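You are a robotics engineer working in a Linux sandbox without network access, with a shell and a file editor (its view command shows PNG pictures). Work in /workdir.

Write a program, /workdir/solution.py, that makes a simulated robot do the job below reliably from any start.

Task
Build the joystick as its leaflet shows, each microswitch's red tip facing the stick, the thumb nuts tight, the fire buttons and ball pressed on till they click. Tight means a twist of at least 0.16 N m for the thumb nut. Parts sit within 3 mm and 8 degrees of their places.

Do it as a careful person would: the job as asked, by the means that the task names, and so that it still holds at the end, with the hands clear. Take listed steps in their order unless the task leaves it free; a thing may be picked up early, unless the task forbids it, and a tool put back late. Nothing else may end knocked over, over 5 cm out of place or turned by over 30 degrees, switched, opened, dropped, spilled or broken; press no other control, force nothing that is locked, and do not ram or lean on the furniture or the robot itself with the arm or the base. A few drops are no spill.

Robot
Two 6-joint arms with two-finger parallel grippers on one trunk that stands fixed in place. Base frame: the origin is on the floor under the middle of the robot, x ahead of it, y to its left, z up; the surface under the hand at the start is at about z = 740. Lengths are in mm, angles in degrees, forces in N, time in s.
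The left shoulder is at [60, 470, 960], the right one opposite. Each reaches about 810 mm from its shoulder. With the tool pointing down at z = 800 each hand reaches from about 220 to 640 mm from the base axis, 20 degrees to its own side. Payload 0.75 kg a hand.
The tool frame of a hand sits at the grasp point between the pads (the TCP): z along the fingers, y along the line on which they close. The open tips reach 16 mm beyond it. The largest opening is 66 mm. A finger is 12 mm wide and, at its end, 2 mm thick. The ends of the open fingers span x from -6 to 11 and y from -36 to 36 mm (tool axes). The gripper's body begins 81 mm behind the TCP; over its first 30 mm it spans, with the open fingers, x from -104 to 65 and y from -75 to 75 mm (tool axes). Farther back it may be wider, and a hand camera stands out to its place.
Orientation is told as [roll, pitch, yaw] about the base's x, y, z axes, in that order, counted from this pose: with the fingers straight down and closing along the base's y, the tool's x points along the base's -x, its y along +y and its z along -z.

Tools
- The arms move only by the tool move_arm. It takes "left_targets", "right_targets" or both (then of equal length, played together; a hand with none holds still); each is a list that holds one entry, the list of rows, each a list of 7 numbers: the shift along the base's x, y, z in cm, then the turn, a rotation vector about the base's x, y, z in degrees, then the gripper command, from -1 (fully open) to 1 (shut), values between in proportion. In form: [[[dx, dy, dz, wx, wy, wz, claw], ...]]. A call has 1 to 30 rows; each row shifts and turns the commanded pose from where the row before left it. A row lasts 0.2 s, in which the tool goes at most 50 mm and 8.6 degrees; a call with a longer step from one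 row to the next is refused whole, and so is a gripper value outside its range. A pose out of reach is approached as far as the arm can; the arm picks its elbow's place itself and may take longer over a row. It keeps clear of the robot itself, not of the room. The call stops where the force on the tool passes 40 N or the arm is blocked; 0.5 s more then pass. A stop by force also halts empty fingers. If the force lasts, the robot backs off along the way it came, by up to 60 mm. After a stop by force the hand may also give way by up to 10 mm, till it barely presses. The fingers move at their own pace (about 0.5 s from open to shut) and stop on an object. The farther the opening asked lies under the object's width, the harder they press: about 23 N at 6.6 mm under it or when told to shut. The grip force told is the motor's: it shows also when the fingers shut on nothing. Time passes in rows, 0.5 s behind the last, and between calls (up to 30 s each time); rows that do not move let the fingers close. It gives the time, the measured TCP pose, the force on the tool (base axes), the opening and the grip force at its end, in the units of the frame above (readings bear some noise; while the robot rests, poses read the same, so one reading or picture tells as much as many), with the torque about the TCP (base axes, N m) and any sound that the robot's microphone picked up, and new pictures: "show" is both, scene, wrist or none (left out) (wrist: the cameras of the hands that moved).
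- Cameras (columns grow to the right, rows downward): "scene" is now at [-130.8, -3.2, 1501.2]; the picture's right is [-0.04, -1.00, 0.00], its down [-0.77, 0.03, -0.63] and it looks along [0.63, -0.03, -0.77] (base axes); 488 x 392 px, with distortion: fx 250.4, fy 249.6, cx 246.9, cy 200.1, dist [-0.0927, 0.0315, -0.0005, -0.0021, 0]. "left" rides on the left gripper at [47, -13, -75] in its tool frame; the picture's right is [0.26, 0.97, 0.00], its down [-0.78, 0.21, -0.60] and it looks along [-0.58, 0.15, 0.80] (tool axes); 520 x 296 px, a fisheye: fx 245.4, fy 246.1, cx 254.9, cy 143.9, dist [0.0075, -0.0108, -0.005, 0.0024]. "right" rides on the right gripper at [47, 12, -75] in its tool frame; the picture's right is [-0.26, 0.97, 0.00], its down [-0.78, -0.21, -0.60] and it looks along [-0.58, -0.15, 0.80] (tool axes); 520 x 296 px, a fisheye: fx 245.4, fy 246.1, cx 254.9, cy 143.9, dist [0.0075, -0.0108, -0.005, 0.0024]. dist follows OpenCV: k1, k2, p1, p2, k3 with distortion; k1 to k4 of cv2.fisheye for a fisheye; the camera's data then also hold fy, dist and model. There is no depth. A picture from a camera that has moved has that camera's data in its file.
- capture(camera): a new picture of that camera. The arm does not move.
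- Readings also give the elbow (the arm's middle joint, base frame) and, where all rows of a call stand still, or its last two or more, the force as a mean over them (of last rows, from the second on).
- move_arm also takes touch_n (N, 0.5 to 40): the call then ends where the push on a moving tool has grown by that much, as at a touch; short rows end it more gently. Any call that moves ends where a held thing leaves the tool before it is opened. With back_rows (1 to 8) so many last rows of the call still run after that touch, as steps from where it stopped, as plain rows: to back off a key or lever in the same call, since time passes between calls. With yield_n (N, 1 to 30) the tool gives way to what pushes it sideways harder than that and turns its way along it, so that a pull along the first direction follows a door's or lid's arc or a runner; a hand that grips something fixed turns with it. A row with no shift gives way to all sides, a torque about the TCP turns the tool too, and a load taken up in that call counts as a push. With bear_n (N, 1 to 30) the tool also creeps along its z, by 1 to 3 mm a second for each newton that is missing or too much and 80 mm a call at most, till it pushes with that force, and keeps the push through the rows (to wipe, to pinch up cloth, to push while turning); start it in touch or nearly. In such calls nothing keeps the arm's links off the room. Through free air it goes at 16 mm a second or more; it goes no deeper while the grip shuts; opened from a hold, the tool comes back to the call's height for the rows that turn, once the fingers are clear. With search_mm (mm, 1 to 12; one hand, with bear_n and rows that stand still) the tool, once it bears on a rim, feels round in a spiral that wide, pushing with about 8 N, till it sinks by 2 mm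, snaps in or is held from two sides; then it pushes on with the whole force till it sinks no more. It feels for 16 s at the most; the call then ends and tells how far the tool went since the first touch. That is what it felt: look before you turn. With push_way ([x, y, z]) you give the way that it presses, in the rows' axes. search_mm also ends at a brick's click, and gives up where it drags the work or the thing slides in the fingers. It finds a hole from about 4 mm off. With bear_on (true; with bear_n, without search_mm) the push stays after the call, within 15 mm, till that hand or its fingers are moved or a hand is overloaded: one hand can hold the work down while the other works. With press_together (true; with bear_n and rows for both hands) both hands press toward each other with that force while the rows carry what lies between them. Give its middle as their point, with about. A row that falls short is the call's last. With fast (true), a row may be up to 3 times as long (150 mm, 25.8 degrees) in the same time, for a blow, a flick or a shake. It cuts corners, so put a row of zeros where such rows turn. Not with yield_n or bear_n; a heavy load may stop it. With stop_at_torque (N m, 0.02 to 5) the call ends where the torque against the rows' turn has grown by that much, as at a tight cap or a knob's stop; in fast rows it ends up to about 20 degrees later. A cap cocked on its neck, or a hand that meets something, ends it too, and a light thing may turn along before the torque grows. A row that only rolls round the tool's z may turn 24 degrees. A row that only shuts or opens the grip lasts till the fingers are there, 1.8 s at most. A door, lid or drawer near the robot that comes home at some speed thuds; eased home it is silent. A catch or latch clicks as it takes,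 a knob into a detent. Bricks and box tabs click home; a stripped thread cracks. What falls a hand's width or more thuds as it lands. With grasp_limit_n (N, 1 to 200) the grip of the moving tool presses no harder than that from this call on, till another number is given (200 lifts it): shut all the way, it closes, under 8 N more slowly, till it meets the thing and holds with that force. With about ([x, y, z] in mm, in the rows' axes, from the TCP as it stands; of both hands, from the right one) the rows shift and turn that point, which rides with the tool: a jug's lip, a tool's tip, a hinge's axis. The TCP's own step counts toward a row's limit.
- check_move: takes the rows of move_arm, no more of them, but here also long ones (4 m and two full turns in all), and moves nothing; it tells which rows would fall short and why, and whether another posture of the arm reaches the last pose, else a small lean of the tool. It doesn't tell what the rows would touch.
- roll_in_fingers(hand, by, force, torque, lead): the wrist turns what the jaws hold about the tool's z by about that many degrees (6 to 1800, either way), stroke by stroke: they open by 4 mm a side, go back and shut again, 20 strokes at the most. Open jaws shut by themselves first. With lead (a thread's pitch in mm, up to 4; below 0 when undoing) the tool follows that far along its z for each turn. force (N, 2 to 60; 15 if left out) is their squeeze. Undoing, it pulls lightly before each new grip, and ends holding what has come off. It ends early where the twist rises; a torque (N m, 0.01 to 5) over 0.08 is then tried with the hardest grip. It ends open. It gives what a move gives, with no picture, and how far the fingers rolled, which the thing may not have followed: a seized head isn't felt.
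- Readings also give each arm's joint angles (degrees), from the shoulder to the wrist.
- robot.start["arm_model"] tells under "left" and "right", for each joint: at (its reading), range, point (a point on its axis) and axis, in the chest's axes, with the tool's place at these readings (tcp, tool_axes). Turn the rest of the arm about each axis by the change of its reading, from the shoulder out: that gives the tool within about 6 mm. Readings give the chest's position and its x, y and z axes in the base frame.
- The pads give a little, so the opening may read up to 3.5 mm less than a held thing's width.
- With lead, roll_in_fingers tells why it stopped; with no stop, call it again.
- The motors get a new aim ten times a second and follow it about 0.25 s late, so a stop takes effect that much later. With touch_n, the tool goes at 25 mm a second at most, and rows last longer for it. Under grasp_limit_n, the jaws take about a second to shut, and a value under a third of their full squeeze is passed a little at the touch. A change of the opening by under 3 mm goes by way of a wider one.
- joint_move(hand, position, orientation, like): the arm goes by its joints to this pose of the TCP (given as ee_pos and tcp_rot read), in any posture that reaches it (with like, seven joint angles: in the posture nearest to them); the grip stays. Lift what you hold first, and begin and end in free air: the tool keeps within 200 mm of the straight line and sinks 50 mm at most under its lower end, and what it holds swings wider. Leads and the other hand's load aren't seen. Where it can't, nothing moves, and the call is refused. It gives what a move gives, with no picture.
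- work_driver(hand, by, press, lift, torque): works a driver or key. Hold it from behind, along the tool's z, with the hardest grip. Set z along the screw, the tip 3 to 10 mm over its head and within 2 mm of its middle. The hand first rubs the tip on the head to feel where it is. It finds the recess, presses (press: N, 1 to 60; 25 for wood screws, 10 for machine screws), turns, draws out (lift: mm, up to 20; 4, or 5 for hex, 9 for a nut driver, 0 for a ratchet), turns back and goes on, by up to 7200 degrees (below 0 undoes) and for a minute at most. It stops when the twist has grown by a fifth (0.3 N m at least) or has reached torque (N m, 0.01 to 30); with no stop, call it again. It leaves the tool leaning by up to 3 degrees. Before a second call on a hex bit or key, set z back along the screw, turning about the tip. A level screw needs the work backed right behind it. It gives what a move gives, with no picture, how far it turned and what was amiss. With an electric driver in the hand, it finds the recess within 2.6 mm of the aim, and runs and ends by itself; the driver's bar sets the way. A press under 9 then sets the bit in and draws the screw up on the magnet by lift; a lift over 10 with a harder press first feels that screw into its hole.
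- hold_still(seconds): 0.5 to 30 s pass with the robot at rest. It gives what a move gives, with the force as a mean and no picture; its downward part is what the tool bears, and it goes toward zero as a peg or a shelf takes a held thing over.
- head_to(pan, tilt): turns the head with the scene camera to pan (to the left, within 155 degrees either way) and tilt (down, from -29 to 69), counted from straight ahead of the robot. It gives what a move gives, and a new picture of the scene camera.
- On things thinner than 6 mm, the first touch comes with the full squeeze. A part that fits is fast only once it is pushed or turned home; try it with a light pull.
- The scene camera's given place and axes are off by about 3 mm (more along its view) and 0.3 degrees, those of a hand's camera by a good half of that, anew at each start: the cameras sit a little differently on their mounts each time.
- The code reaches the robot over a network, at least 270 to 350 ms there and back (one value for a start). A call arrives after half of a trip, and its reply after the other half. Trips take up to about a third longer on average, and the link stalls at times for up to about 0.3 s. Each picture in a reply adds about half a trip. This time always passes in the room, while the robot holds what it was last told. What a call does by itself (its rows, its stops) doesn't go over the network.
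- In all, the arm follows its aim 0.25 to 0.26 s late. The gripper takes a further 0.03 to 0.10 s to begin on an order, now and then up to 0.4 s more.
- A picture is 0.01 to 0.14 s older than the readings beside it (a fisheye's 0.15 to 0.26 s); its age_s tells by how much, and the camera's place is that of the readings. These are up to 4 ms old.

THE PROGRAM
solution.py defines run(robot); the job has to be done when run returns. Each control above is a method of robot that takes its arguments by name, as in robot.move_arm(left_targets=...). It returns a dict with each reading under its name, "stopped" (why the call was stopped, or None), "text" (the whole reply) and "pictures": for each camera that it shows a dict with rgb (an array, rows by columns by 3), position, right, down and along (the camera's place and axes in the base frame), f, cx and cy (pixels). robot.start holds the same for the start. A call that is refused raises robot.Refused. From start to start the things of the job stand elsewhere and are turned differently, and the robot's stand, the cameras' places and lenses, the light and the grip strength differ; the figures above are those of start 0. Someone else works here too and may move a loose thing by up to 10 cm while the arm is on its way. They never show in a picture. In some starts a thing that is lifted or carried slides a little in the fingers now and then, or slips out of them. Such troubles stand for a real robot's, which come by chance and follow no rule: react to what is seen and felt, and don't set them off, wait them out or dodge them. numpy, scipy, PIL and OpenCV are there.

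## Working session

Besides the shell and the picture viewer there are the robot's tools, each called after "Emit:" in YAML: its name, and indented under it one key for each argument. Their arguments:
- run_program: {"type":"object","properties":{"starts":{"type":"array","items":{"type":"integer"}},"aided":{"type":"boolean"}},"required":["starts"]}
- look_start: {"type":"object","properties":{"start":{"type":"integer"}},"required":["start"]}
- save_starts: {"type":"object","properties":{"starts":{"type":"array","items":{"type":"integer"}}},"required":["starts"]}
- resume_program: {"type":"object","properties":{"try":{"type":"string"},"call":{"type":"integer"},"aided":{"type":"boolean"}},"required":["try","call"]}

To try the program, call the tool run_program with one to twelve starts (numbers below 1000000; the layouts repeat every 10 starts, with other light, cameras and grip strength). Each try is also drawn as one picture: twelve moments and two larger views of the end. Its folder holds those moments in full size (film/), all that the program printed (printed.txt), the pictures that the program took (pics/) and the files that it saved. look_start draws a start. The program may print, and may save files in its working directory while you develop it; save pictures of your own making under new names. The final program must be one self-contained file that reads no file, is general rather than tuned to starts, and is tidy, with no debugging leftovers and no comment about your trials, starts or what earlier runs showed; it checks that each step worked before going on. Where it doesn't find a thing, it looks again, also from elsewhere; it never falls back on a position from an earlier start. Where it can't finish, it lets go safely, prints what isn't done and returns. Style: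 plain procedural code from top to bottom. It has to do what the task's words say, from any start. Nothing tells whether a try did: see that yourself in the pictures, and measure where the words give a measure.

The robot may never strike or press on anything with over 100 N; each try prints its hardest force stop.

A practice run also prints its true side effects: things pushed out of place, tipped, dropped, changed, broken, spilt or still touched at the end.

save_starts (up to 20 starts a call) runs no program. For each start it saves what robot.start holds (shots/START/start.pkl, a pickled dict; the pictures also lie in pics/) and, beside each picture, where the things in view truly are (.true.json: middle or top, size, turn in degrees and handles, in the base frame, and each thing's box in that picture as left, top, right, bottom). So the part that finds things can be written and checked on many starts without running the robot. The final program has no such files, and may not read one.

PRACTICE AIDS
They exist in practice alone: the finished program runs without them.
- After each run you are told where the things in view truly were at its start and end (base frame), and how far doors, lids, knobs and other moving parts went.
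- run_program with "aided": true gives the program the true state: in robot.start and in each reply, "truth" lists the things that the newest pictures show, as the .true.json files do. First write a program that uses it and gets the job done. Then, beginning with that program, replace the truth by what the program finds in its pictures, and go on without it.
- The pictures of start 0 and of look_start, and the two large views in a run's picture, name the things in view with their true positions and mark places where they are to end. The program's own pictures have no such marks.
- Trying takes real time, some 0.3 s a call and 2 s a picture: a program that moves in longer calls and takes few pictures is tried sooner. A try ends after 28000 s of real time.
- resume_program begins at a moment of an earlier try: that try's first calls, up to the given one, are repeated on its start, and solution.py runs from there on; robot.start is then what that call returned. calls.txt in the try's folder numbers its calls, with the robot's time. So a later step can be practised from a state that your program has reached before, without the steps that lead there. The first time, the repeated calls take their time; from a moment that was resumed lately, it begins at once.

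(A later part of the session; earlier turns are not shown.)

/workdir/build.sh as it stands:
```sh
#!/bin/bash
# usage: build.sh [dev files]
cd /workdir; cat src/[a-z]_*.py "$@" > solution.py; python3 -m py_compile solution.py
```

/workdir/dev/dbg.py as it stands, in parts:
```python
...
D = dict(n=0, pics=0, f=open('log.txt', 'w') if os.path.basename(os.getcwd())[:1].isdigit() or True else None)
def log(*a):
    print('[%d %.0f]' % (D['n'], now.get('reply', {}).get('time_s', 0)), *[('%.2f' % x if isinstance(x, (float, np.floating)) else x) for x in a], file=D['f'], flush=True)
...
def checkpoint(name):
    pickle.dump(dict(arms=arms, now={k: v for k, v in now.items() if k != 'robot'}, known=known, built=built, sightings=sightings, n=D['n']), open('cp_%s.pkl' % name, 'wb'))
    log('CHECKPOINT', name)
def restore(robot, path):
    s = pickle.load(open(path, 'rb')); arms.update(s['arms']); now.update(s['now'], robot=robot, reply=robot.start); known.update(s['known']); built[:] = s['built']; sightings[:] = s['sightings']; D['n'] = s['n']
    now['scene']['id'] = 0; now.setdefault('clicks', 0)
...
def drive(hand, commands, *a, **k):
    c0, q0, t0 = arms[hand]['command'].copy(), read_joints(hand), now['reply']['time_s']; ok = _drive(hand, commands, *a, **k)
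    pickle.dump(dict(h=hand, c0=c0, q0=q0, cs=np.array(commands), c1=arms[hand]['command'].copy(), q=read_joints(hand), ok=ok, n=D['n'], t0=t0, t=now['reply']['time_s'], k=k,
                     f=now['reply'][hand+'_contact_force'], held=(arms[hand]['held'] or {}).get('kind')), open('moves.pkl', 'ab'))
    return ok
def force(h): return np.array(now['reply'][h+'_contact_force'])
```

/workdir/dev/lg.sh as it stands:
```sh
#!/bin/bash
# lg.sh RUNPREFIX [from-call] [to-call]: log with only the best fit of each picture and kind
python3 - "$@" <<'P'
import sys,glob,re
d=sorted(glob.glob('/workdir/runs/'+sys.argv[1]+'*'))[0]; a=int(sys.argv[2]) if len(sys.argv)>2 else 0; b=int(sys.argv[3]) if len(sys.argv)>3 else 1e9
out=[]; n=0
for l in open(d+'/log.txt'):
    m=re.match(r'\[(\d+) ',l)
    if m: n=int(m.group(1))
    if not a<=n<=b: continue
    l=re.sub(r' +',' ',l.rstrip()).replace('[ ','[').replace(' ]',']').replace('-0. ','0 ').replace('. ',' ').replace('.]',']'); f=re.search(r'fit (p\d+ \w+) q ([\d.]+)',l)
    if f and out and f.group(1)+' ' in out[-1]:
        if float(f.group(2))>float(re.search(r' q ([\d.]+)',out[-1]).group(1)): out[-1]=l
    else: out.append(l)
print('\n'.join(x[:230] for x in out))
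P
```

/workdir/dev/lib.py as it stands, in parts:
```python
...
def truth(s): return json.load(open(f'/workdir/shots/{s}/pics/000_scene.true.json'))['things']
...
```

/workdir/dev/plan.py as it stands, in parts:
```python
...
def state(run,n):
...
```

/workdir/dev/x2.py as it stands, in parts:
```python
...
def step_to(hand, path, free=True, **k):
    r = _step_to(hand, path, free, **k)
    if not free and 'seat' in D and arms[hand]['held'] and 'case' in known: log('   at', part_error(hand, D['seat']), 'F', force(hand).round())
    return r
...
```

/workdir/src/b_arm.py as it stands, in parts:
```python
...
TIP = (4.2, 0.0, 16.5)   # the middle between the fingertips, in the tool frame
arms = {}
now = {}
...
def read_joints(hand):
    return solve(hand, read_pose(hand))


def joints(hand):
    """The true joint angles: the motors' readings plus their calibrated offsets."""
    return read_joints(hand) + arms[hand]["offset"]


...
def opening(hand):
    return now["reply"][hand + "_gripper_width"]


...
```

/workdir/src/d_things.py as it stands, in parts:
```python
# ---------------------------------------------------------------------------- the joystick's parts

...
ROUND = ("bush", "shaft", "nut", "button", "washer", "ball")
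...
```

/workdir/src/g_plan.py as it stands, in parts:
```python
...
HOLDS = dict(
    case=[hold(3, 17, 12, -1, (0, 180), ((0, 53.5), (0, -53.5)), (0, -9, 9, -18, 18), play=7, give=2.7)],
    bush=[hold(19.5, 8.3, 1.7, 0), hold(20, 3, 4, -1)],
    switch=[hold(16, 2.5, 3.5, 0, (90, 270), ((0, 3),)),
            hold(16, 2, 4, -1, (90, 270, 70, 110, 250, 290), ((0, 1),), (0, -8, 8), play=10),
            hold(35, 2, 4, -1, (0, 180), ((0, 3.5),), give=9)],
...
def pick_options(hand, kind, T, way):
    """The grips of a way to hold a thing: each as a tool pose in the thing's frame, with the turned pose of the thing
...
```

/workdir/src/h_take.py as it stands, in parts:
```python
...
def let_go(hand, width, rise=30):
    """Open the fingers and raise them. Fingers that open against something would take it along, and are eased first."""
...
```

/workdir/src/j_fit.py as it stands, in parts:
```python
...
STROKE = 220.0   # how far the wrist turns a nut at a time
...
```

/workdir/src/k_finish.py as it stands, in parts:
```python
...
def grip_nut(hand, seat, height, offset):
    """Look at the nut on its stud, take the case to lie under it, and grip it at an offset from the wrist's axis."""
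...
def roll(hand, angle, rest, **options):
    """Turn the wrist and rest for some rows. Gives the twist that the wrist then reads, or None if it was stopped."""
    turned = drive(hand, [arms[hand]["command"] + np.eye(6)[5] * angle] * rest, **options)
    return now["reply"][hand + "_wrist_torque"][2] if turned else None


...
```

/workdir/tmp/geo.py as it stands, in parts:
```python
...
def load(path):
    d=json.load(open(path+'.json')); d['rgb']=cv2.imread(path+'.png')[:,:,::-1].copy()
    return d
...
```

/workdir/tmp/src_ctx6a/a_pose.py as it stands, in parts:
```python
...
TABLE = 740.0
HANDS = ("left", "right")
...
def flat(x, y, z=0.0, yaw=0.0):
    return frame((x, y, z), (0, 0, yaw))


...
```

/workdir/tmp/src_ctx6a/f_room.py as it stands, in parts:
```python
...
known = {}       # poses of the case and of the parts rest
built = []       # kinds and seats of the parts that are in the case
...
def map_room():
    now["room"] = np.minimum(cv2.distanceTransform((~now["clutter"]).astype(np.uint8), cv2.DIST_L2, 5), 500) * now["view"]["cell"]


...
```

View /workdir/tmp/a.png

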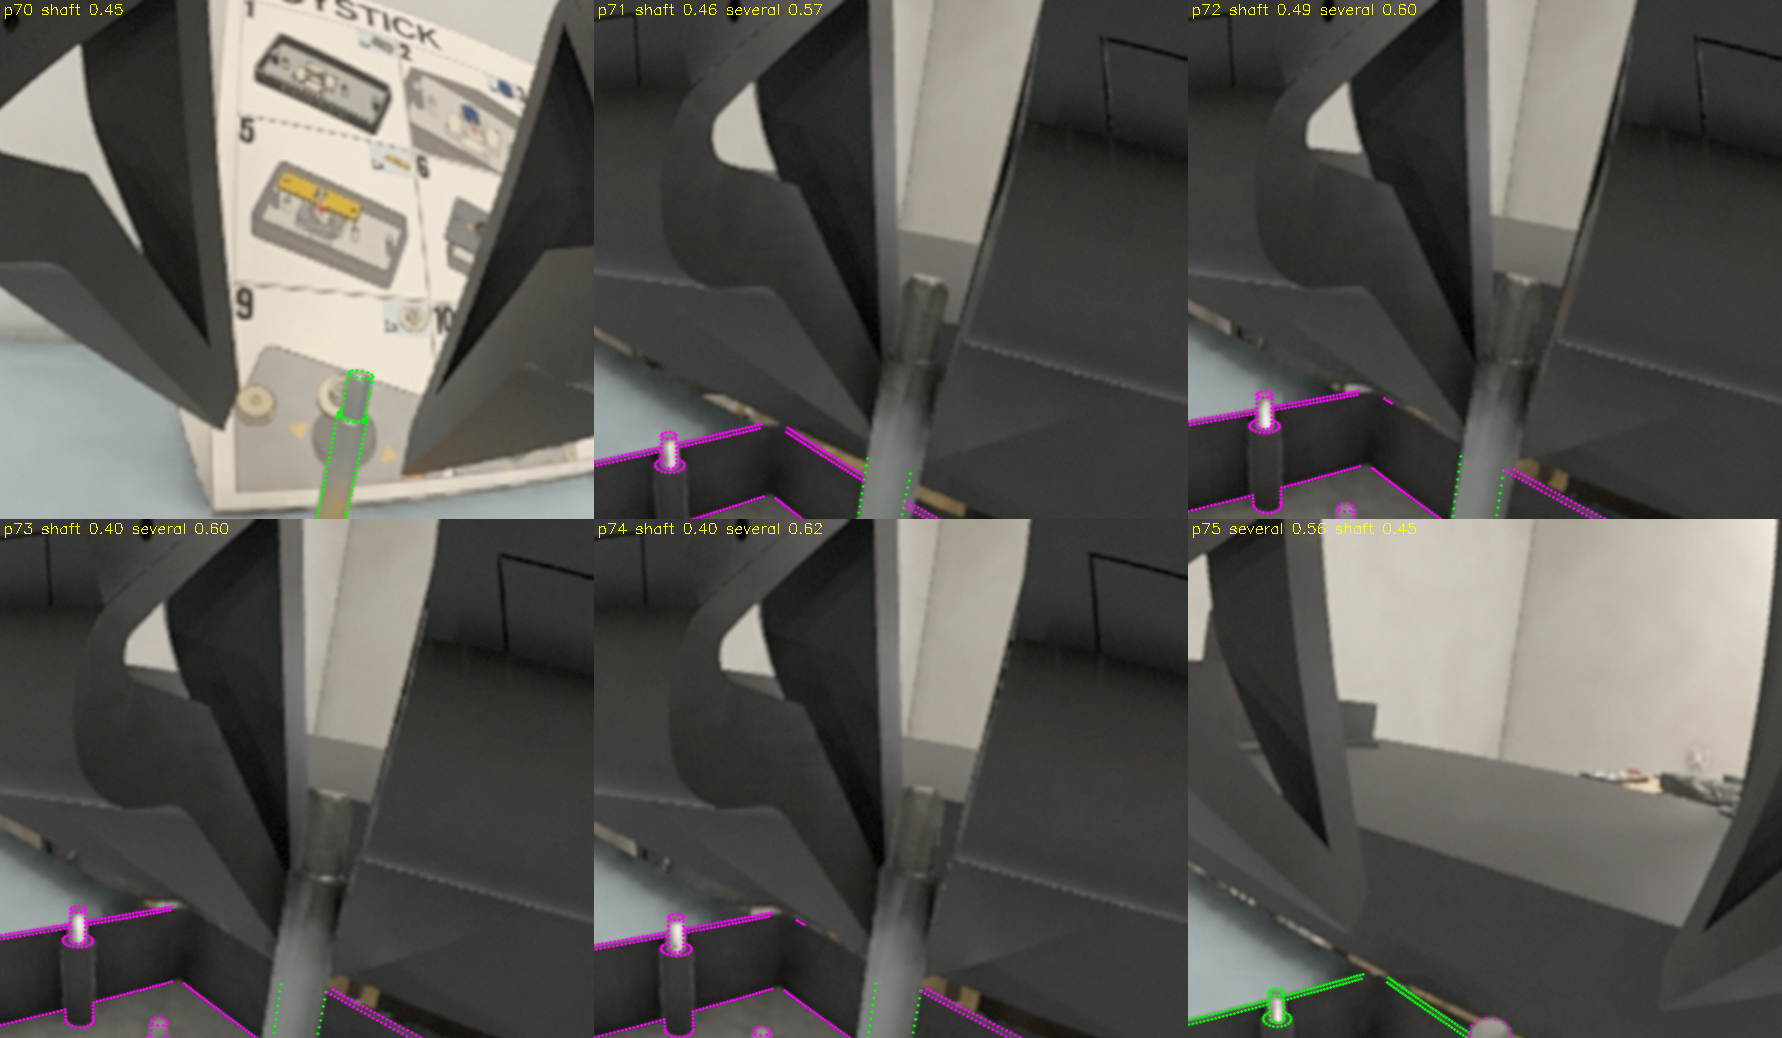

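```bash
cd /workdir/dev && python3 - <<'E'
from lib import *
for s in range(10):
    ts=truth(s)
    print(s,' '.join('%s(%.0f,%.0f,%.0f)'%(t['name'].replace('joystick ','').replace('micro','')[:9],*t['centre'][:2],t['yaw']) for t in ts))
print(truth(0)[0])
E
grep -h "FITTED shaft" ../runs/03[78]*/log.txt | cut -c1-130
```

```text
0 case(365,152,-120) centring (506,42,173) switch(373,-44,110) switch(449,321,-61) switch(587,475,-64) switch(633,53,-82) stick sha(671,302,-79) gate plat(632,294,-79) cover(618,-105,-92) dust wash(436,-190,-69) thumb nut(536,89,77) fire butt(675,188,-32) thumb nut(451,-60,41) fire butt(583,193,83) ball top(351,-150,14) parts res(649,298,-79)
1 case(567,-64,-91) centring (639,96,145) switch(463,126,128) switch(377,292,54) switch(593,326,-151) switch(492,202,-105) stick sha(683,220,-91) gate plat(643,221,-91) cover(627,-324,83) dust wash(378,-208,-57) thumb nut(444,-160,15) fire butt(389,77,179) thumb nut(461,-252,-122) fire butt(461,-44,121) ball top(298,-218,115) parts res(661,220,-91)
2 case(560,75,23) centring (422,282,36) switch(461,333,-172) switch(387,92,-117) switch(352,242,157) switch(407,156,-99) stick sha(648,252,-83) gate plat(609,248,-83) cover(627,-195,-87) dust wash(392,-240,-163) thumb nut(519,-49,-155) fire butt(478,-317,27) thumb nut(475,-145,-168) fire butt(474,-257,26) ball top(356,-8,53) eight key(480,-418,-105)
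3 case(364,-24,123) centring (587,78,170) switch(702,300,24) switch(377,155,82) switch(401,231,-179) switch(475,304,56) stick sha(536,191,-65) gate plat(500,174,-65) cover(653,-160,-88) dust wash(519,36,33) thumb nut(578,-335,5) fire butt(447,-415,-102) thumb nut(666,-326,146) fire butt(516,-48,130) ball top(362,-205,-72) parts res(516,181,-65)
4 case(549,-72,-112) centring (334,83,-176) switch(427,150,68) switch(403,2,9) switch(507,259,102) stick sha(572,149,-69) gate plat(535,135,-69) cover(607,-359,79) dust wash(677,-187,-141) thumb nut(408,-408,142) fire butt(493,-294,4) thumb nut(431,67,138) fire butt(519,-214,140) ball top(416,-87,-75) memory ca(700,558,-90) card hold(700,595,-90)
5 case(475,161,92) centring (356,251,-17) switch(441,431,-75) switch(361,62,153) switch(457,309,46) switch(615,162,-38) stick sha(651,290,-108) gate plat(613,302,-108) cover(599,-120,-86) dust wash(337,-181,148) thumb nut(478,-10,134) fire butt(578,84,176) thumb nut(390,-12,-96) fire butt(585,24,-156) ball top(319,-51,-117) parts res(630,297,-108)
6 case(608,-92,28) centring (438,-89,87) switch(561,100,-73) switch(428,270,-77) switch(512,156,-124) switch(367,-30,55) stick sha(667,123,-93) gate plat(627,125,-93) cover(620,-360,106) dust wash(406,-277,-160) thumb nut(499,-315,-80) fire butt(404,-147,120) thumb nut(314,-347,-160) fire butt(495,-446,13) ball top(454,34,158) parts res(645,124,-93)
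7 case(577,145,173) centring (339,157,-175) switch(487,415,-98) switch(474,262,101) switch(415,303,86) switch(340,358,-131) stick sha(657,336,-93) gate plat(617,337,-93) cover(622,-100,-88) dust wash(466,-83,61) thumb nut(567,26,-58) fire butt(354,-220,50) thumb nut(495,-237,53) fire butt(512,41,50) ball top(415,-146,-162) eight key(480,-318,-105)
8 case(430,142,15) centring (591,205,50) switch(646,222,170) switch(487,357,-160) switch(407,321,-109) switch(419,514,-97) stick sha(640,346,-56) gate plat(607,324,-56) cover(593,-184,-92) dust wash(449,-224,-133) thumb nut(538,-27,-54) fire butt(403,-129,141) thumb nut(582,107,-131) fire butt(375,26,135) ball top(469,-141,-98) eight key(480,-318,-105)
9 case(582,62,179) centring (490,-101,121) switch(579,400,115) switch(410,271,172) switch(439,380,-98) switch(360,101,71) stick sha(583,220,-80) gate plat(544,213,-80) cover(604,-254,-95) dust wash(497,-284,177) thumb nut(297,-46,-29) fire butt(474,-171,67) thumb nut(391,-287,106) fire butt(655,-53,93) ball top(432,-47,38) eight key(480,-418,-105)
{'name': 'joystick case', 'centre': [365.0, 152.0, 765.0], 'size': [184.0, 110.0, 51.0], 'yaw': -120.0, 'tilt': 0, 'foot_top_z': [740.0, 791.0], 'box': [165, 204, 226, 251]}
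[297 729] FITTED shaft [ 0.4  1.6 -0.1  1.1 -1.2 -0. ] true [ 0.3  1.  39. ] yaw 91 tilt 0 case [274.0, -32.0] -89.00
[393 984] FITTED shaft [-0.8 -0.7  3.9  0.2 -0.7 -0. ] true [-1.  -0.3 39. ] yaw -105 tilt 0 case [284.0, -26.0] -88.00
[267 652] FITTED shaft [-0.8 -0.3  0.4  0.5 -0.1  0. ] true [-0.4 -0.5 39. ] yaw 61 tilt 0 case [276.0, -31.0] -78.00
[290 742] FITTED shaft [-1.   0.6  0.5  1.  -0.9 -0. ] true [ 0.  0. 39.] yaw -58 tilt 0 case [268.0, -40.0] -90.00
[275 667] FITTED shaft [-1.6  0.3  4.   0.5 -0.1 -0. ] true [-0.6 -0.5 39. ] yaw 164 tilt 0 case [280.0, -39.0] -76.00
[330 814] FITTED shaft [ 0.6 -0.3  0.4 -0.4 -0.5 -0. ] true [-0.1  0.  39. ] yaw 165 tilt 0 case [276.0, -34.0] -87.00
[257 670] FITTED shaft [-0.   1.2  2.7  0.7 -0.6 -0. ] true [ 0.   0.3 39. ] yaw -149 tilt 0 case [282.0, -27.0] -89.00
[335 876] FITTED shaft [ 1.2 -0.9  4.3  0.4 -1.8  0. ] true [ 1. -1. 39.] yaw -180 tilt 0 case [280.0, -47.0] -102.00
[268 647] FITTED shaft [ 0.4 -0.9  0.2 -0.3 -0.2 -0. ] true [ 0.1 -0.5 39. ] yaw 60 tilt 0 case [276.0, -28.0] -77.00
[343 910] FITTED shaft [ -3.9  -0.8  16.9   0.3 -10.6  -0. ] true [-10.4   0.3  51. ] yaw -63 tilt 0 case [260.0, -30.0] -100.00
[260 630] FITTED shaft [-0.7 -0.5  6.  -0.4  0.5  0. ] true [ 0.  0. 39.] yaw 76 tilt 0 case [287.0, -36.0] -90.00
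[261 680] FITTED shaft [ 0.9 -0.4  1.2 -0.6 -0.1 -0. ] true [ 0. -1. 39.] yaw 165 tilt 0 case [277.0, -30.0] -89.00
[310 786] FITTED shaft [-0.1 -0.6  2.8 -0.  -0.  -0. ] true [ 0.5 -0.9 39. ] yaw 165 tilt 0 case [285.0, -35.0] -89.00
[364 940] FITTED shaft [-0.8 -0.3  4.9  0.9 -1.6  0. ] true [-0.9 -0.3 39. ] yaw -180 tilt 0 case [268.0, -43.0] -102.00
[270 645] FITTED shaft [ 1.4 -0.   0.6  0.7 -1.   0. ] true [ 1.  0. 39.] yaw 75 tilt 0 case [280.0, -28.0] -90.00
```

```bash
cd /workdir/dev && cat > reach.py <<'E'
"""reach.py : cheapest pick cost by distance from the shoulder, on an empty table"""
import lib; from lib import *
from plan import state
state('038_start10',200); now['clutter'][:]=False; map_room(); known['case']=flat(0,5000,740); known['rest']=flat(0,-5000,740); built.clear()
for h in HANDS: arms[h]['offset']*=0
for kind in sys.argv[1:] or ('bush','switch','nut','button','washer','ball','cover','gate','shaft'):
    row=[]
    for r in range(640,800,15):
        worst=0
        for yaw in ((0,) if kind in ROUND else range(0,180,15)):
            T=flat(60+r*np.cos(.65),470-r*np.sin(.65),TABLE+dict(gate=18,shaft=8).get(kind,0),yaw)
            worst=max(worst,min(pick_options('left',kind,T,w)[2].min() for w in HOLDS[kind]))
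        row.append('%d:%.0f'%(r,worst))
    print(kind,' '.join(row))
print(arms['left']['lengths'],arms['left']['shoulder'],arms['left']['low'],arms['left']['high'])
E
python3 reach.py; python3 - <<'E'
from lib import *
import re
for s in range(10):
    print(s,' '.join('%s %.0f'%(t['name'].replace('joystick ','')[:6],min(np.hypot(t['centre'][0]-60,t['centre'][1]-y) for y in (470,-470))) for t in truth(s)))
E
```

```text
bush 640:1 655:1 670:2 685:3 700:4 715:5 730:inf 745:inf 760:inf 775:inf 790:inf
switch 640:3 655:4 670:5 685:6 700:7 715:inf 730:inf 745:inf 760:inf 775:inf 790:inf
nut 640:1 655:1 670:2 685:3 700:4 715:7 730:inf 745:inf 760:inf 775:inf 790:inf
button 640:1 655:1 670:2 685:3 700:3 715:5 730:6 745:inf 760:inf 775:inf 790:inf
washer 640:1 655:2 670:2 685:3 700:4 715:7 730:inf 745:inf 760:inf 775:inf 790:inf
ball 640:1 655:2 670:2 685:3 700:4 715:7 730:inf 745:inf 760:inf 775:inf 790:inf
cover 640:2 655:2 670:3 685:4 700:5 715:8 730:inf 745:inf 760:inf 775:inf 790:inf
gate 640:4 655:6 670:inf 685:inf 700:inf 715:inf 730:inf 745:inf 760:inf 775:inf 790:inf
shaft 640:1 655:2 670:2 685:3 700:4 715:5 730:6 745:10 760:inf 775:inf 790:inf
[305.83 299.96 199.71] [ 60. 470. 960.] [-175.   -182.74   12.   -175.      8.   -175.  ] [175.    -8.74 166.73 175.   125.99 175.  ]
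0 case 441 centri 618 micros 529 micros 417 micros 527 micros 709 stick  634 gate p 598 cover 667 dust w 469 thumb  610 fire b 677 thumb  567 fire b 592 ball t 433 parts  614
1 case 650 centri 689 micros 530 micros 364 micros 552 micros 508 stick  671 gate p 634 cover 585 dust w 412 thumb  494 fire b 513 thumb  456 fire b 585 ball t 347 parts  651
2 case 637 centri 408 micros 424 micros 500 micros 370 micros 468 stick  627 gate p 592 cover 630 dust w 404 thumb  623 fire b 445 thumb  527 fire b 466 ball t 549 eight  423
3 case 540 centri 657 micros 664 micros 447 micros 416 micros 447 stick  552 gate p 530 cover 669 dust w 632 thumb  535 fire b 391 thumb  623 fire b 621 ball t 402 parts  540
4 case 630 centri 474 micros 487 micros 580 micros 494 stick  604 gate p 581 cover 558 dust w 679 thumb  353 fire b 467 thumb  548 fire b 526 ball t 523 memory 646 card h 652
5 case 517 centri 368 micros 383 micros 507 micros 428 micros 635 stick  618 gate p 578 cover 643 dust w 400 thumb  622 fire b 646 thumb  565 fire b 689 ball t 493 parts  596
6 case 666 centri 537 micros 623 micros 419 micros 550 micros 537 stick  699 gate p 664 cover 571 dust w 396 thumb  466 fire b 472 thumb  282 fire b 436 ball t 588 parts  680
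7 case 611 centri 419 micros 431 micros 463 micros 392 micros 302 stick  612 gate p 573 cover 673 dust w 561 thumb  674 fire b 386 thumb  493 fire b 623 ball t 481 eight  447
8 case 494 centri 593 micros 636 micros 442 micros 378 micros 362 stick  593 gate p 566 cover 605 dust w 460 thumb  652 fire b 484 thumb  636 fire b 544 ball t 525 eight  447
9 case 663 centri 567 micros 524 micros 403 micros 390 micros 476 stick  580 gate p 548 cover 585 dust w 475 thumb  486 fire b 511 thumb  378 fire b 727 ball t 563 eight  423
```

```bash
cd /workdir && python3 - <<'E'
import glob,re,collections
st=collections.defaultdict(list)
for d in sorted(glob.glob('runs/03[78]_*')):
    cur=None
    for l in open(d+'/log.txt'):
        if ' ENTER ' in l: cur=dict(kind=l.split()[3],rub=0,lined=0,hand=re.search(r'in hand \[(.*?)\]',l).group(1).split())
        elif cur and '  rub' in l: cur['rub']+=1
        elif cur and 'lined' in l: cur['lined']+=1
        elif cur and ('] IN ' in l or 'TROUBLE' in l):
            st[cur['kind']].append('%d/%d%s'%(cur['lined'],cur['rub'],'X'*('TROUBLE' in l))+('(x%s)'%cur['hand'][0] if cur['kind']=='shaft' else '')); cur=None
for k,v in st.items(): print(k,len(v),' '.join(v))
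E
```

```text
bush 19 2/4 1/1 1/1 1/1 1/0 1/1 1/2 1/1 1/2 1/1 1/2 1/1 1/0 1/1 1/0 1/2 5/9 1/1 1/0
switch 69 1/1 1/1 1/0 1/2 1/0 0/0X 1/1 1/1 1/1 1/1 1/1 1/1 1/1 1/1 1/1 1/1 1/1 1/0 1/1 1/1 1/0 1/0 0/0X 1/0 1/1 2/3 1/1 2/3 1/0 1/1 1/1 1/3 1/1 1/1 1/0 1/1 1/2 1/1 1/1 1/1 1/1 1/1 1/2 1/1 1/1 1/1 1/1 1/1 1/4 1/2 1/1 1/0 1/0 1/1 1/1 1/1 1/0 1/1 1/1 1/1 1/1 1/1 1/1 1/1 1/1 1/1 1/0 1/1 1/1
shaft 16 1/1(x-13.6) 5/21X(x6.3) 1/3(x10.2) 1/1(x-13.) 2/4(x44.8) 1/0(x-3.7) 1/0(x-4.1) 1/0(x3.4) 2/3(x-10.7) 1/0(x-12.4) 3/12(x41.5) 1/0(x-13.3) 1/0(x-13.2) 1/1(x-4.8) 2/4(x-12.2) 1/1(x-15.4)
gate 16 1/1 1/0 1/1 1/0 2/5 1/1 1/1 1/1 1/0 5/15X 1/0 1/0 1/0 1/0 1/1 1/1
cover 15 1/1 1/1 1/1 1/0 1/1 1/1 1/0 1/1 1/0 1/2 1/1 1/0 1/1 1/1 1/0
nut 26 1/2 1/2 2/3 1/0 1/1 1/0 1/2 1/2 1/1 1/1 1/1 1/2 1/0 1/1 1/2 1/2 1/1 1/0 1/1 1/0 1/2 1/1 1/2 1/2 1/0 1/1
button 24 1/0 1/0 1/0 1/1 1/0 1/1 1/0 1/0 1/1 1/1 1/0 1/0 1/0 1/0 1/0 1/0 1/0 1/0 1/1 1/0 1/0 1/0 1/1 1/1
washer 11 1/0 1/0 1/1 1/0 1/0 1/1 1/0 1/0 1/0 1/0 1/0
ball 11 1/1 1/1 1/0 1/0 1/0 1/0 1/0 1/0 1/0 1/1 1/0
```

```bash
cd /workdir && dev/lg.sh 038_start17 560 760 | grep -E "NUT|roll|TROUBLE|ENTER|IN |floor" | cut -c1-170 | head -70
```

```text
[561 1310] NUT -2.62 22.90 true [0 -0.6 7] yaw 148 tilt 0 case [283.0, -61.0] -101.00
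[562 1312] roll 6 0.09
[563 1314] roll 6 -0.01
[564 1316] roll 6 0.15
[565 1319] roll 6 0.19
[566 1321] roll 6 0.14
[567 1323] roll 6 0.21
[568 1326] roll 6 0.18
[578 1341] NUT -2.88 23.20 true [0.4 0.8 7] yaw 147 tilt 0 case [284.0, -63.0] -102.00
[579 1344] roll 6 0.10
[580 1346] roll 6 0.00
[581 1348] roll 6 0.10
[582 1350] roll 6 0.23
[583 1352] roll 6 0.16
[584 1355] roll 6 0.13
[585 1357] roll 6 0.16
[595 1372] NUT -3.27 22.90 true [0.2 0.1 7] yaw 147 tilt 0 case [284.0, -67.0] -103.00
[596 1375] roll 6 0.14
[597 1377] roll 6 0.10
[598 1379] roll 6 0.09
[599 1381] roll 6 0.17
[600 1384] roll 6 0.20
[601 1386] roll 6 0.18
[602 1388] roll 6 0.12
[612 1403] NUT -2.06 23.00 true [-0.2 0.3 7] yaw 146 tilt 0 case [285.0, -71.0] -104.00
[613 1405] roll 6 0.07
[614 1408] roll 6 0.12
[615 1410] roll 6 0.03
[616 1412] roll 6 0.21
[617 1414] roll 6 0.19
[618 1416] roll 6 0.24
[619 1419] roll 6 0.18
[629 1435] NUT -2.28 23.30 true [-0.2 0.3 7] yaw 145 tilt 0 case [285.0, -72.0] -104.00
[630 1437] roll 6 0.13
[631 1439] roll 6 0.08
[632 1441] roll 6 0.10
[633 1444] roll 6 0.21
[634 1446] roll 6 0.21
[635 1448] roll 6 0.17
[636 1450] roll 6 0.14
[645 1464] NUT -2.75 22.80 true [-0.6 0.6 7] yaw 144 tilt 0 case [285.0, -75.0] -105.00
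[646 1466] roll 6 0.19
[647 1469] roll 6 0.03
[648 1471] roll 6 -0.04
[649 1473] roll 6 0.20
[650 1475] roll 6 0.21
[651 1478] roll 6 0.29
[652 1480] roll 6 0.14
[662 1496] NUT -2.97 22.80 true [0.6 -0.2 7] yaw 143 tilt 0 case [286.0, -77.0] -105.00
[663 1498] roll 6 0.17
[664 1500] roll 6 0.06
[665 1502] roll 6 0.08
[666 1505] roll 6 0.10
[667 1507] roll 6 0.12
[668 1509] roll 6 0.19
[669 1511] roll 6 0.10
[679 1526] NUT -2.71 22.70 true [0.2 0.1 7] yaw 143 tilt 0 case [286.0, -77.0] -106.00
[680 1528] roll 6 0.10
[681 1531] roll 6 0.17
[682 1533] roll 6 0.00
[683 1535] roll 6 0.17
[684 1537] roll 6 0.20
[685 1540] roll 6 0.14
[686 1542] roll 6 0.06
[696 1557] NUT -2.83 22.70 true [-0.2 0.4 7] yaw 143 tilt 0 case [286.0, -78.0] -107.00
[697 1559] roll 6 0.16
[698 1562] roll 6 0.14
[699 1564] roll 6 0.09
[700 1566] roll 6 0.12
[701 1568] roll 6 0.17
```

```bash
cd /workdir && python3 - <<'E'
import glob,re,numpy as np
for d in sorted(glob.glob('runs/03[78]_*')):
    nuts=[]
    for l in open(d+'/log.txt'):
        if 'ENTER nut' in l: nuts.append(dict(hand=l.split()[4],g=[]))
        elif '] NUT' in l and nuts:
            m=re.search(r'yaw (-?\d+) tilt \d+ case \[(.*?), (.*?)\] (-?[\d.]+)',l)
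            nuts[-1]['g'].append(dict(t=tuple(map(float,m.groups())) if m else None,r=[]))
        elif ' roll ' in l and nuts and nuts[-1]['g']:
            a,r=l.split()[-2:]; nuts[-1]['g'][-1]['r'].append((float(a),None if r=='None' else float(r)))
    for n in nuts:
        long=[g['r'][0][1] for g in n['g'] if g['r'] and g['r'][0][0]>6]
        print(d[5:],n['hand'][0],'idle',' '.join('-' if x is None else '%.0f'%(100*x) for x in long))
        for g in [g for g in n['g'] if g['r'] and g['r'][0][0]==6][:4]: print('       yaw %s case %s:'%(g['t'] and g['t'][0],g['t'] and g['t'][3]),' '.join('-' if x is None else '%.0f'%(100*x) for a,x in g['r']))
E
grep -o '"[a-z_]*grip_force": *[0-9.]*' -r runs/038_start17/calls.txt | head -3; head -c 600 runs/038_start17/calls.txt
```

```text
037_start2 r idle 10 1 9 2 6 7 0 8 -
       yaw -32.0 case -92.0: 10 13 17 21 26 34
037_start2 r idle 11 7 7 11 7 5 0 7 2 -
       yaw 143.0 case -89.0: 10 19 22 6 14 21 27
037_start3 r idle 4 13 6 9 0 5 12 7 -
       yaw -144.0 case -97.0: 7 15 15 18 26 24 23
       yaw -159.0 case -99.0: 23 24 10 16 26 0 9
       yaw -161.0 case -99.0: 32
037_start3 r idle 3 10 3 4 6 8 7 5 1 -
       yaw 159.0 case -95.0: 10 16 20 23 31
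037_start5 r idle 8 7 9 7 7 4 11 2 -
       yaw -17.0 case -72.0: 10 18 23 26 23 16 22
       yaw -32.0 case -72.0: 16 -1 22 24 24 8 19
       yaw -33.0 case -73.0: 17 15 15 27
037_start5 r idle 17 5 4 9 -1 12 5 15 -
       yaw -18.0 case -83.0: 21 18 21 3 16 31
037_start6 r idle 4 -1 10 8 8 6 -1 3 -
       yaw 158.0 case -87.0: 6 10 19 25 28
037_start6 r idle 12 4 12 13 2 6 9 11 9 -
       yaw 123.0 case -94.0: 13 10 15 23 21 32
037_start8 r idle 5 14 8 8 13 11 3 8 -
       yaw 39.0 case -72.0: 21 22 32
037_start8 r idle 16 5 6 13 9 3 9 17 -
       yaw -16.0 case -75.0: 18 28
037_start9 l idle 4 -1 -3 12 4 6 5 3 -
       yaw 166.0 case -89.0: 9 16 27
037_start9 r idle 12 14 17 15 14 16 9 5 16 -
       yaw -145.0 case -96.0: 11 20 19 21 24 27 27
       yaw -161.0 case -97.0: 28 19 23 16 19 29 31
       yaw -164.0 case -98.0: 22 33
038_start13 r idle 11 9 14 -2 13 8 1 8 -
       yaw -167.0 case -94.0: 20 22 28 30 11 15 24
       yaw -178.0 case -95.0: 9 10 30 29 27 8 20
038_start13 r idle 9 4 2 3 11 10 3 7 -
       yaw 21.0 case -92.0: 15 20 23 21 10 17 24
       yaw 7.0 case -93.0: 9 23 23 27 9 22 24
       yaw 4.0 case -94.0: 10 10 20 25 26 18 21
       yaw 2.0 case -96.0: 14 13 20 25 28 13 19
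038_start14 l idle 3 1 0 1 -1 3 2 -3 1 -
       yaw -50.0 case -110.0: 12 12 22 23 34
038_start14 r idle 1 0 11 13 17 0 9 8 -
       yaw -4.0 case -116.0: 18 21 24 25 8 31
038_start15 r idle 5 0 11 4 5 1 2 6 8 -
       yaw -166.0 case -67.0: 21 29 31
038_start15 r idle 3 6 10 -2 13 6 8 5 -
       yaw -110.0 case -69.0: 22 22 34
038_start17 r idle 3 10 13 7 11 4 11 13 - -
       yaw 163.0 case -98.0: 13 14 11 22 10 1 7
       yaw 153.0 case -99.0: 7 7 20 20 -2 12 23
       yaw 151.0 case -99.0: 5 11 15 14 8 16 16
       yaw 150.0 case -99.0: 8 20 22 16 12 21 21
038_start18 r idle 4 8 9 5 9 6 2 9 9 -
       yaw -5.0 case -86.0: 13 21 20 17 20 25 34
038_start18 r idle 9 18 4 7 9 19 13 19 -
       yaw -26.0 case -96.0: 17 11 6 18 31 28 30
       yaw -45.0 case -97.0: 32 25 25 18 17 12 -5
038_start19 r idle 11 13 14 9 13 9 11 6 21
       yaw -48.0 case -100.0: 22 26 22 18 12 19 8
       yaw -54.0 case -100.0: 2 13 26 28 5 18 20
       yaw -56.0 case -102.0: 2 16 23 19 6 20 -
       yaw -57.0 case -99.0: 5 18 31 27 19 24 19
038_start19 r idle 10 11 7 5 10 12 6 12 -
       yaw -157.0 case -101.0: 22 10 9 14 28 26 10
       yaw -159.0 case -103.0: 22 15 15 13 21 34
038_start24 l idle 1 3 -3 -3 0 1 6 15 8 -
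       yaw 76.0 case -105.0: 24 28 30
038_start24 r idle 6 14 16 16 8 5 4 13 17 -
       yaw -180.0 case -114.0: 16 22 27 17 15 17 21
       yaw 164.0 case -115.0: 7 21 20 26 13 22 22
       yaw 162.0 case -116.0: 14 11 23 29 10 9 25
       yaw 161.0 case -117.0: 13 12 28 30 23 13 14
038_start27 r idle 5 11 11 15 1 10 4 14 -
       yaw 163.0 case -98.0: 15 24 26 28 28 33
1 2.6 s move_arm
2 3.6 s move_arm
3 5.0 s move_arm
4 6.0 s move_arm
5 9.7 s move_arm
6 13.3 s move_arm
7 14.3 s move_arm
8 15.8 s move_arm
9 16.8 s move_arm
10 20.5 s move_arm
11 22.0 s head_to
12 22.5 s capture
13 29.5 s move_arm
14 30.7 s move_arm
15 40.6 s move_arm
16 41.7 s move_arm
17 47.6 s move_arm
18 48.6 s move_arm
19 54.6 s move_arm
20 59.9 s move_arm
21 61.0 s move_arm
22 66.6 s move_arm
23 67.7 s move_arm
24 72.1 s move_arm
25 73.2 s move_arm
26 79.7 s move_arm
27 80.0 s capture
28 84.7 s move_arm
29 85.8 s move_arm
30 90.5 s move_arm
31 90.9 s capture
32 98.1 s move_arm
33 99.1 s 
```

```bash
cd /workdir && ls runs/038_start17 runs/038_start27 | grep nut; grep -h "FITTED nut" runs/038_start27/log.txt | cut -c1-150; grep -E "\] NUT| roll " runs/038_start17/log.txt | sed -n 15,26p | cut -c1-120;  grep -E "\] NUT| roll " runs/038_start27/log.txt | sed -n 13,22p | cut -c1-120
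cat > dev/n1.py <<'E'
def run(robot):
    import glob
    try:
        for d in ('038_start17', '038_start27'):
            cp = sorted(glob.glob('/workdir/runs/%s/cp_home_nut_*' % d))[0]
            if abs(pickle.load(open(cp, 'rb'))['now']['reply']['time_s'] - robot.start['time_s']) < 3: break
        restore(robot, cp); log(cp)
        state = now['unchecked']; hand = state['hand']; seat = built[-1][1]
        def twist(a, rest):
            drive(hand, [arms[hand]['command'] + np.eye(6)[5] * a] * rest); r = now['reply']
            return '%.0f/%.1f' % (1000 * r[hand + '_wrist_torque'][2], opening(hand))
        def sweep(name, a, n, rest=14):
            q0 = read_joints(hand)[5]; log(name, 'grip', now['reply'][hand + '_grip_force'], ' '.join(twist(a, rest) for _ in range(n)), 'turned', read_joints(hand)[5] - q0, 'F', force(hand))
        sweep('AIR+', 5, 4, 25); sweep('AIR-', -5, 4, 25)
        for k in range(12):
            state['height'] = grip_nut(hand, seat, state['height'], 0.8)
            if k == 2: sweep('THREAD+', 5, 4, 25); sweep('THREAD-', -5, 4, 25)
            reading = roll(hand, min(STROKE, 165 - joints(hand)[5]), 3, stop_at_torque=0.1)
            step_to(hand, joints(hand), free=False); let_go(hand, 42, 18)
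            if reading is None: break
        for k in range(2):
            state['height'] = grip_nut(hand, seat, state['height'], TIP[0])
            sweep('FINE', 2, 36)
            step_to(hand, joints(hand), free=False); let_go(hand, 42, 18)
        state['height'] = grip_nut(hand, seat, state['height'], TIP[0])
        sweep('BACK', -2, 30)
        step_to(hand, joints(hand), free=False); let_go(hand, 42, 18)
        grip_nut(hand, seat, state['height'], TIP[0])
    except Exception as e: log(traceback.format_exc())
E
./build.sh dev/dbg.py dev/x2.py dev/n1.py
```

```text
cp_done_nut_743.pkl
cp_home_nut_345.pkl
cp_home_nut_708.pkl
cp_put_nut_326.pkl
cp_done_nut_479.pkl
cp_home_nut_365.pkl
cp_put_nut_347.pkl
[479 1171] FITTED nut [ 0.8  0.  -3.7  0.1  1.3  0. ] true [0.2 0.2 7. ] yaw 144 tilt 0 case [281.0, -36.0] -100.00
[429 1053] NUT -1.00 22.60 true [-0.3  0.4  9. ] yaw -133 tilt 0 case [284.0, -43.0] -96.00
[430 1062]  roll 220.00 0.13
[440 1082] NUT -1.77 22.90 true [-0.6 -0.5  8. ] yaw 9 tilt 0 case [282.0, -45.0] -97.00
[441 1089]  roll 220.00 None
[451 1109] NUT -2.81 22.60 true [-0.1  0.8  7. ] yaw 163 tilt 0 case [281.0, -48.0] -98.00
[452 1111]  roll 6 0.13
[453 1113]  roll 6 0.14
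[454 1115]  roll 6 0.11
[455 1117]  roll 6 0.22
[456 1120]  roll 6 0.10
[457 1122]  roll 6 0.01
[458 1124]  roll 6 0.07
[438 1072] NUT -0.60 22.70 true [-0.2 -0.6  9. ] yaw 86 tilt 0 case [279.0, -29.0] -96.00
[439 1080]  roll 220.00 0.04
[447 1097] NUT -0.89 22.30 true [ 0.8 -0.5  9. ] yaw -135 tilt 0 case [279.0, -29.0] -96.00
[448 1105]  roll 220.00 0.14
[458 1125] NUT -1.75 22.70 true [-0.1  0.8  8. ] yaw 8 tilt 0 case [279.0, -31.0] -98.00
[459 1132]  roll 220.00 None
[468 1150] NUT -2.41 22.50 true [ 0.  -0.2  7. ] yaw 163 tilt 0 case [279.0, -34.0] -98.00
[469 1152]  roll 6 0.15
[470 1154]  roll 6 0.24
[471 1157]  roll 6 0.26
```

Emit:
resume_program:
  try: "038_start17"
  call: 345
  aided: true

```text
start 17: the program ran to its end; ended at 1483 s after 207 calls; force stops 0; side effects: none; picture: runs/039_start17/film.png
truly, at the start (base frame, mm): joystick case middle [577.0, 145.0, 765.0], turned 173.0 degrees; centring bush middle [339.0, 157.0, 746.0], turned -175.0 degrees; microswitch middle [487.0, 415.0, 745.0], turned -98.0 degrees; microswitch middle [474.0, 262.0, 745.0], turned 101.0 degrees; microswitch middle [415.0, 303.0, 745.0], turned 86.0 degrees; microswitch middle [340.0, 358.0, 745.0], turned -131.0 degrees; stick shaft middle [657.0, 336.0, 788.0], turned -93.0 degrees; gate plate middle [617.0, 337.0, 761.0], turned -93.0 degrees; joystick cover middle [622.0, -100.0, 747.0], turned -88.0 degrees; dust washer middle [466.0, -83.0, 745.0], turned 61.0 degrees; thumb nut middle [567.0, 26.0, 747.0], turned -58.0 degrees; fire button middle [354.0, -220.0, 754.0], turned 50.0 degrees; thumb nut middle [495.0, -237.0, 747.0], turned 53.0 degrees; fire button middle [512.0, 41.0, 754.0], turned 50.0 degrees; ball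 top middle [415.0, -146.0, 756.0], turned -162.0 degrees; parts rest middle [635.0, 337.0, 749.0], turned -93.0 degrees
truly, at the end (base frame, mm): joystick case middle [282.0, -66.0, 765.0], turned -101.0 degrees; centring bush middle [285.0, -49.0, 754.0], turned -71.0 degrees; microswitch middle [279.0, -28.0, 765.0], turned 80.0 degrees; microswitch middle [291.0, -70.0, 765.0], turned -101.0 degrees; microswitch middle [264.0, -55.0, 765.0], turned 169.0 degrees; stick shaft middle [285.0, -49.0, 788.0], turned 80.0 degrees; gate plate middle [285.0, -49.0, 774.0], turned -101.0 degrees; joystick cover middle [282.0, -67.0, 787.0], turned -101.0 degrees; dust washer middle [466.0, -83.0, 745.0], turned 61.0 degrees; thumb nut middle [567.0, 26.0, 747.0], turned -58.0 degrees; fire button middle [354.0, -220.0, 754.0], turned 50.0 degrees; thumb nut middle [267.0, -144.0, 791.0], turned -47.0 degrees; fire button middle [512.0, 41.0, 754.0], turned 50.0 degrees; ball top middle [415.0, -146.0, 756.0], turned -162.0 degrees; eight keycap middle [480.0, -318.0, 746.0], turned -105.0 degrees; seven keycap middle [535.0, -318.0, 746.0], turned -114.0 degrees
```

```bash
cd /workdir && grep -E "AIR|THREAD|FINE|BACK|NUT|Error|roll" runs/039_start17/log.txt | cut -c1-520
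```

```text
[349 862] AIR+ grip 0.10 -30/40.5 -30/40.5 50/40.5 -30/40.5 turned 20.12 F [ 1.   1.4 -3.3]
[353 885] AIR- grip 0.10 20/40.5 40/40.5 -30/40.5 10/40.5 turned -20.09 F [ 3.   4.8 -0.4]
[360 901] NUT 3.76 22.60 true [ 0. -0. 13.] yaw -51 tilt 0 case [288.0, -36.0] -90.00
[361 910]  roll 220.00 0.11
[371 930] NUT 2.62 23.30 true [-1. -0. 12.] yaw 94 tilt 0 case [287.0, -37.0] -90.00
[372 939]  roll 220.00 -0.01
[382 958] NUT 2.13 23.00 true [-0.4  0.  12. ] yaw -122 tilt 0 case [286.0, -37.0] -91.00
[386 981] THREAD+ grip 21.60 10/23.0 -20/23.0 150/23.0 10/23.0 turned 19.84 F [-3.7 -7.2  4.4]
[390 1005] THREAD- grip 21.30 -90/23.0 30/23.0 -60/23.0 30/23.0 turned -19.62 F [-2.7 -4.4  6.9]
[391 1013]  roll 220.00 0.12
[401 1032] NUT 1.31 22.50 true [-0.8  0.  11. ] yaw 19 tilt 0 case [285.0, -38.0] -92.00
[402 1041]  roll 220.00 0.14
[412 1061] NUT 0.64 22.60 true [ 0.2  0.1 10. ] yaw 159 tilt 0 case [285.0, -37.0] -92.00
[413 1070]  roll 220.00 0.12
[422 1088] NUT 0.19 23.20 true [-0.5  0.2 10. ] yaw -54 tilt 0 case [284.0, -40.0] -94.00
[423 1097]  roll 220.00 0.10
[433 1116] NUT -0.40 22.90 true [0.5 0.2 9. ] yaw 88 tilt 0 case [284.0, -40.0] -94.00
[434 1125]  roll 220.00 0.03
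[444 1144] NUT -1.18 23.00 true [-0.3  0.4  9. ] yaw -130 tilt 0 case [283.0, -41.0] -96.00
[445 1152]  roll 220.00 0.11
[454 1170] NUT -1.37 22.80 true [0.7 0.5 8. ] yaw 9 tilt 0 case [282.0, -42.0] -96.00
[455 1178]  roll 220.00 None
[465 1197] NUT -2.45 22.40 true [ 0.4 -0.4  7. ] yaw 166 tilt 0 case [281.0, -44.0] -97.00
[501 1329] FINE grip 20.80 20/22.4 140/22.4 30/22.4 170/22.4 140/22.4 30/22.6 100/22.6 200/22.6 120/22.7 160/22.7 90/22.8 50/22.9 220/23.0 110/23.0 90/23.0 100/23.0 60/23.0 80/23.0 20/22.9 50/22.7 60/22.6 130/22.5 100/22.3 150/22.3 150/22.7 110/22.7 170/22.6 110/22.5 130/22.5 160/22.6 140/22.9 240/22.9 200/23.0 90/22.6 120/22.4 140/22.2 turned 70.79 F [1.4 6.4 3.4]
[510 1344] NUT -2.94 22.90 true [0.2 0.2 7. ] yaw 146 tilt 0 case [282.0, -49.0] -100.00
[546 1474] FINE grip 21.10 60/23.1 210/23.1 180/23.1 80/23.1 120/23.1 70/23.1 140/23.1 -60/22.7 40/22.6 90/22.5 130/22.4 120/22.4 160/22.4 190/22.4 180/22.6 210/22.7 210/22.7 140/22.7 190/22.8 160/22.7 60/22.5 120/22.8 170/22.0 190/22.0 80/22.0 220/22.0 190/22.0 80/22.0 10/21.1 40/21.0 40/20.7 0/19.3 140/19.2 190/18.2 90/18.0 50/0.0 turned 71.85 F [-0.9 -1.  -1.1]
```

```bash
cd /workdir && cat > dev/n1.py <<'E'
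def run(robot):
    import glob
    try:
        restore(robot, '/workdir/runs/038_start17/cp_home_nut_345.pkl')
        state = now['unchecked']; hand = state['hand']; seat = built[-1][1]
        for k in range(12):
            state['height'] = grip_nut(hand, seat, state['height'], 0.8)
            reading = roll(hand, min(STROKE, 165 - joints(hand)[5]), 3, stop_at_torque=0.1)
            step_to(hand, joints(hand), free=False); let_go(hand, 42, 18)
            if reading is None: break
        checkpoint('seated_%d' % D['n'])
        for limit, step, way in ((.12, 3, 1), (.15, 3, 1), (.18, 3, 1), (.21, 3, 1), (.24, 3, 1), (.24, 8, 1), (.28, 8, 1), (.10, 3, -1), (.13, 3, -1), (.16, 3, -1), (.19, 3, -1)):
            state['height'] = grip_nut(hand, seat, state['height'], TIP[0])
            q0 = read_joints(hand)[5]; c = arms[hand]['command']
            ok = drive(hand, [c + np.eye(6)[5] * a * way for a in range(step, 49, step)], stop_at_torque=limit)
            log('STROKE', limit, step, way, 'stopped' if not ok else 'ran', 'turned', read_joints(hand)[5] - q0, 'reading', now['reply'][hand + '_wrist_torque'][2], 'open', opening(hand), now['reply']['stopped'])
            step_to(hand, joints(hand), free=False); let_go(hand, 42, 18)
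        grip_nut(hand, seat, state['height'], TIP[0])
    except Exception as e: log(traceback.format_exc())
E
./build.sh dev/dbg.py dev/x2.py dev/n1.py; tail -5 runs/039_start17/log.txt | cut -c1-200
```

```text
    ~~~~~~~~~^^
  File "solution.py", line 1157, in lose_case
    raise Trouble("the case is not where it was")
<run_path>.Trouble: the case is not where it was
```

Emit:
resume_program:
  try: "038_start17"
  call: 345
  aided: true

```text
start 17: the program ran to its end; ended at 1295 s after 217 calls; force stops 0; side effects: js nut1 is still touched; picture: runs/040_start17/film.png
truly, at the start (base frame, mm): joystick case middle [577.0, 145.0, 765.0], turned 173.0 degrees; centring bush middle [339.0, 157.0, 746.0], turned -175.0 degrees; microswitch middle [487.0, 415.0, 745.0], turned -98.0 degrees; microswitch middle [474.0, 262.0, 745.0], turned 101.0 degrees; microswitch middle [415.0, 303.0, 745.0], turned 86.0 degrees; microswitch middle [340.0, 358.0, 745.0], turned -131.0 degrees; stick shaft middle [657.0, 336.0, 788.0], turned -93.0 degrees; gate plate middle [617.0, 337.0, 761.0], turned -93.0 degrees; joystick cover middle [622.0, -100.0, 747.0], turned -88.0 degrees; dust washer middle [466.0, -83.0, 745.0], turned 61.0 degrees; thumb nut middle [567.0, 26.0, 747.0], turned -58.0 degrees; fire button middle [354.0, -220.0, 754.0], turned 50.0 degrees; thumb nut middle [495.0, -237.0, 747.0], turned 53.0 degrees; fire button middle [512.0, 41.0, 754.0], turned 50.0 degrees; ball top middle [415.0, -146.0, 756.0], turned -162.0 degrees; parts rest middle [635.0, 337.0, 749.0], turned -93.0 degrees
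truly, at the end (base frame, mm): joystick case middle [287.0, -51.0, 765.0], turned -94.0 degrees; stick shaft middle [288.0, -34.0, 788.0], turned 87.0 degrees; joystick cover middle [287.0, -51.0, 787.0], turned -93.0 degrees; dust washer middle [466.0, -83.0, 745.0], turned 61.0 degrees; thumb nut middle [567.0, 26.0, 747.0], turned -58.0 degrees; fire button middle [354.0, -220.0, 754.0], turned 50.0 degrees; thumb nut middle [282.0, -130.0, 792.0], turned 26.0 degrees; fire button middle [512.0, 41.0, 754.0], turned 50.0 degrees; four keycap middle [481.0, -480.0, 746.0], turned -85.0 degrees; parts rest middle [635.0, 337.0, 749.0], turned -93.0 degrees
```

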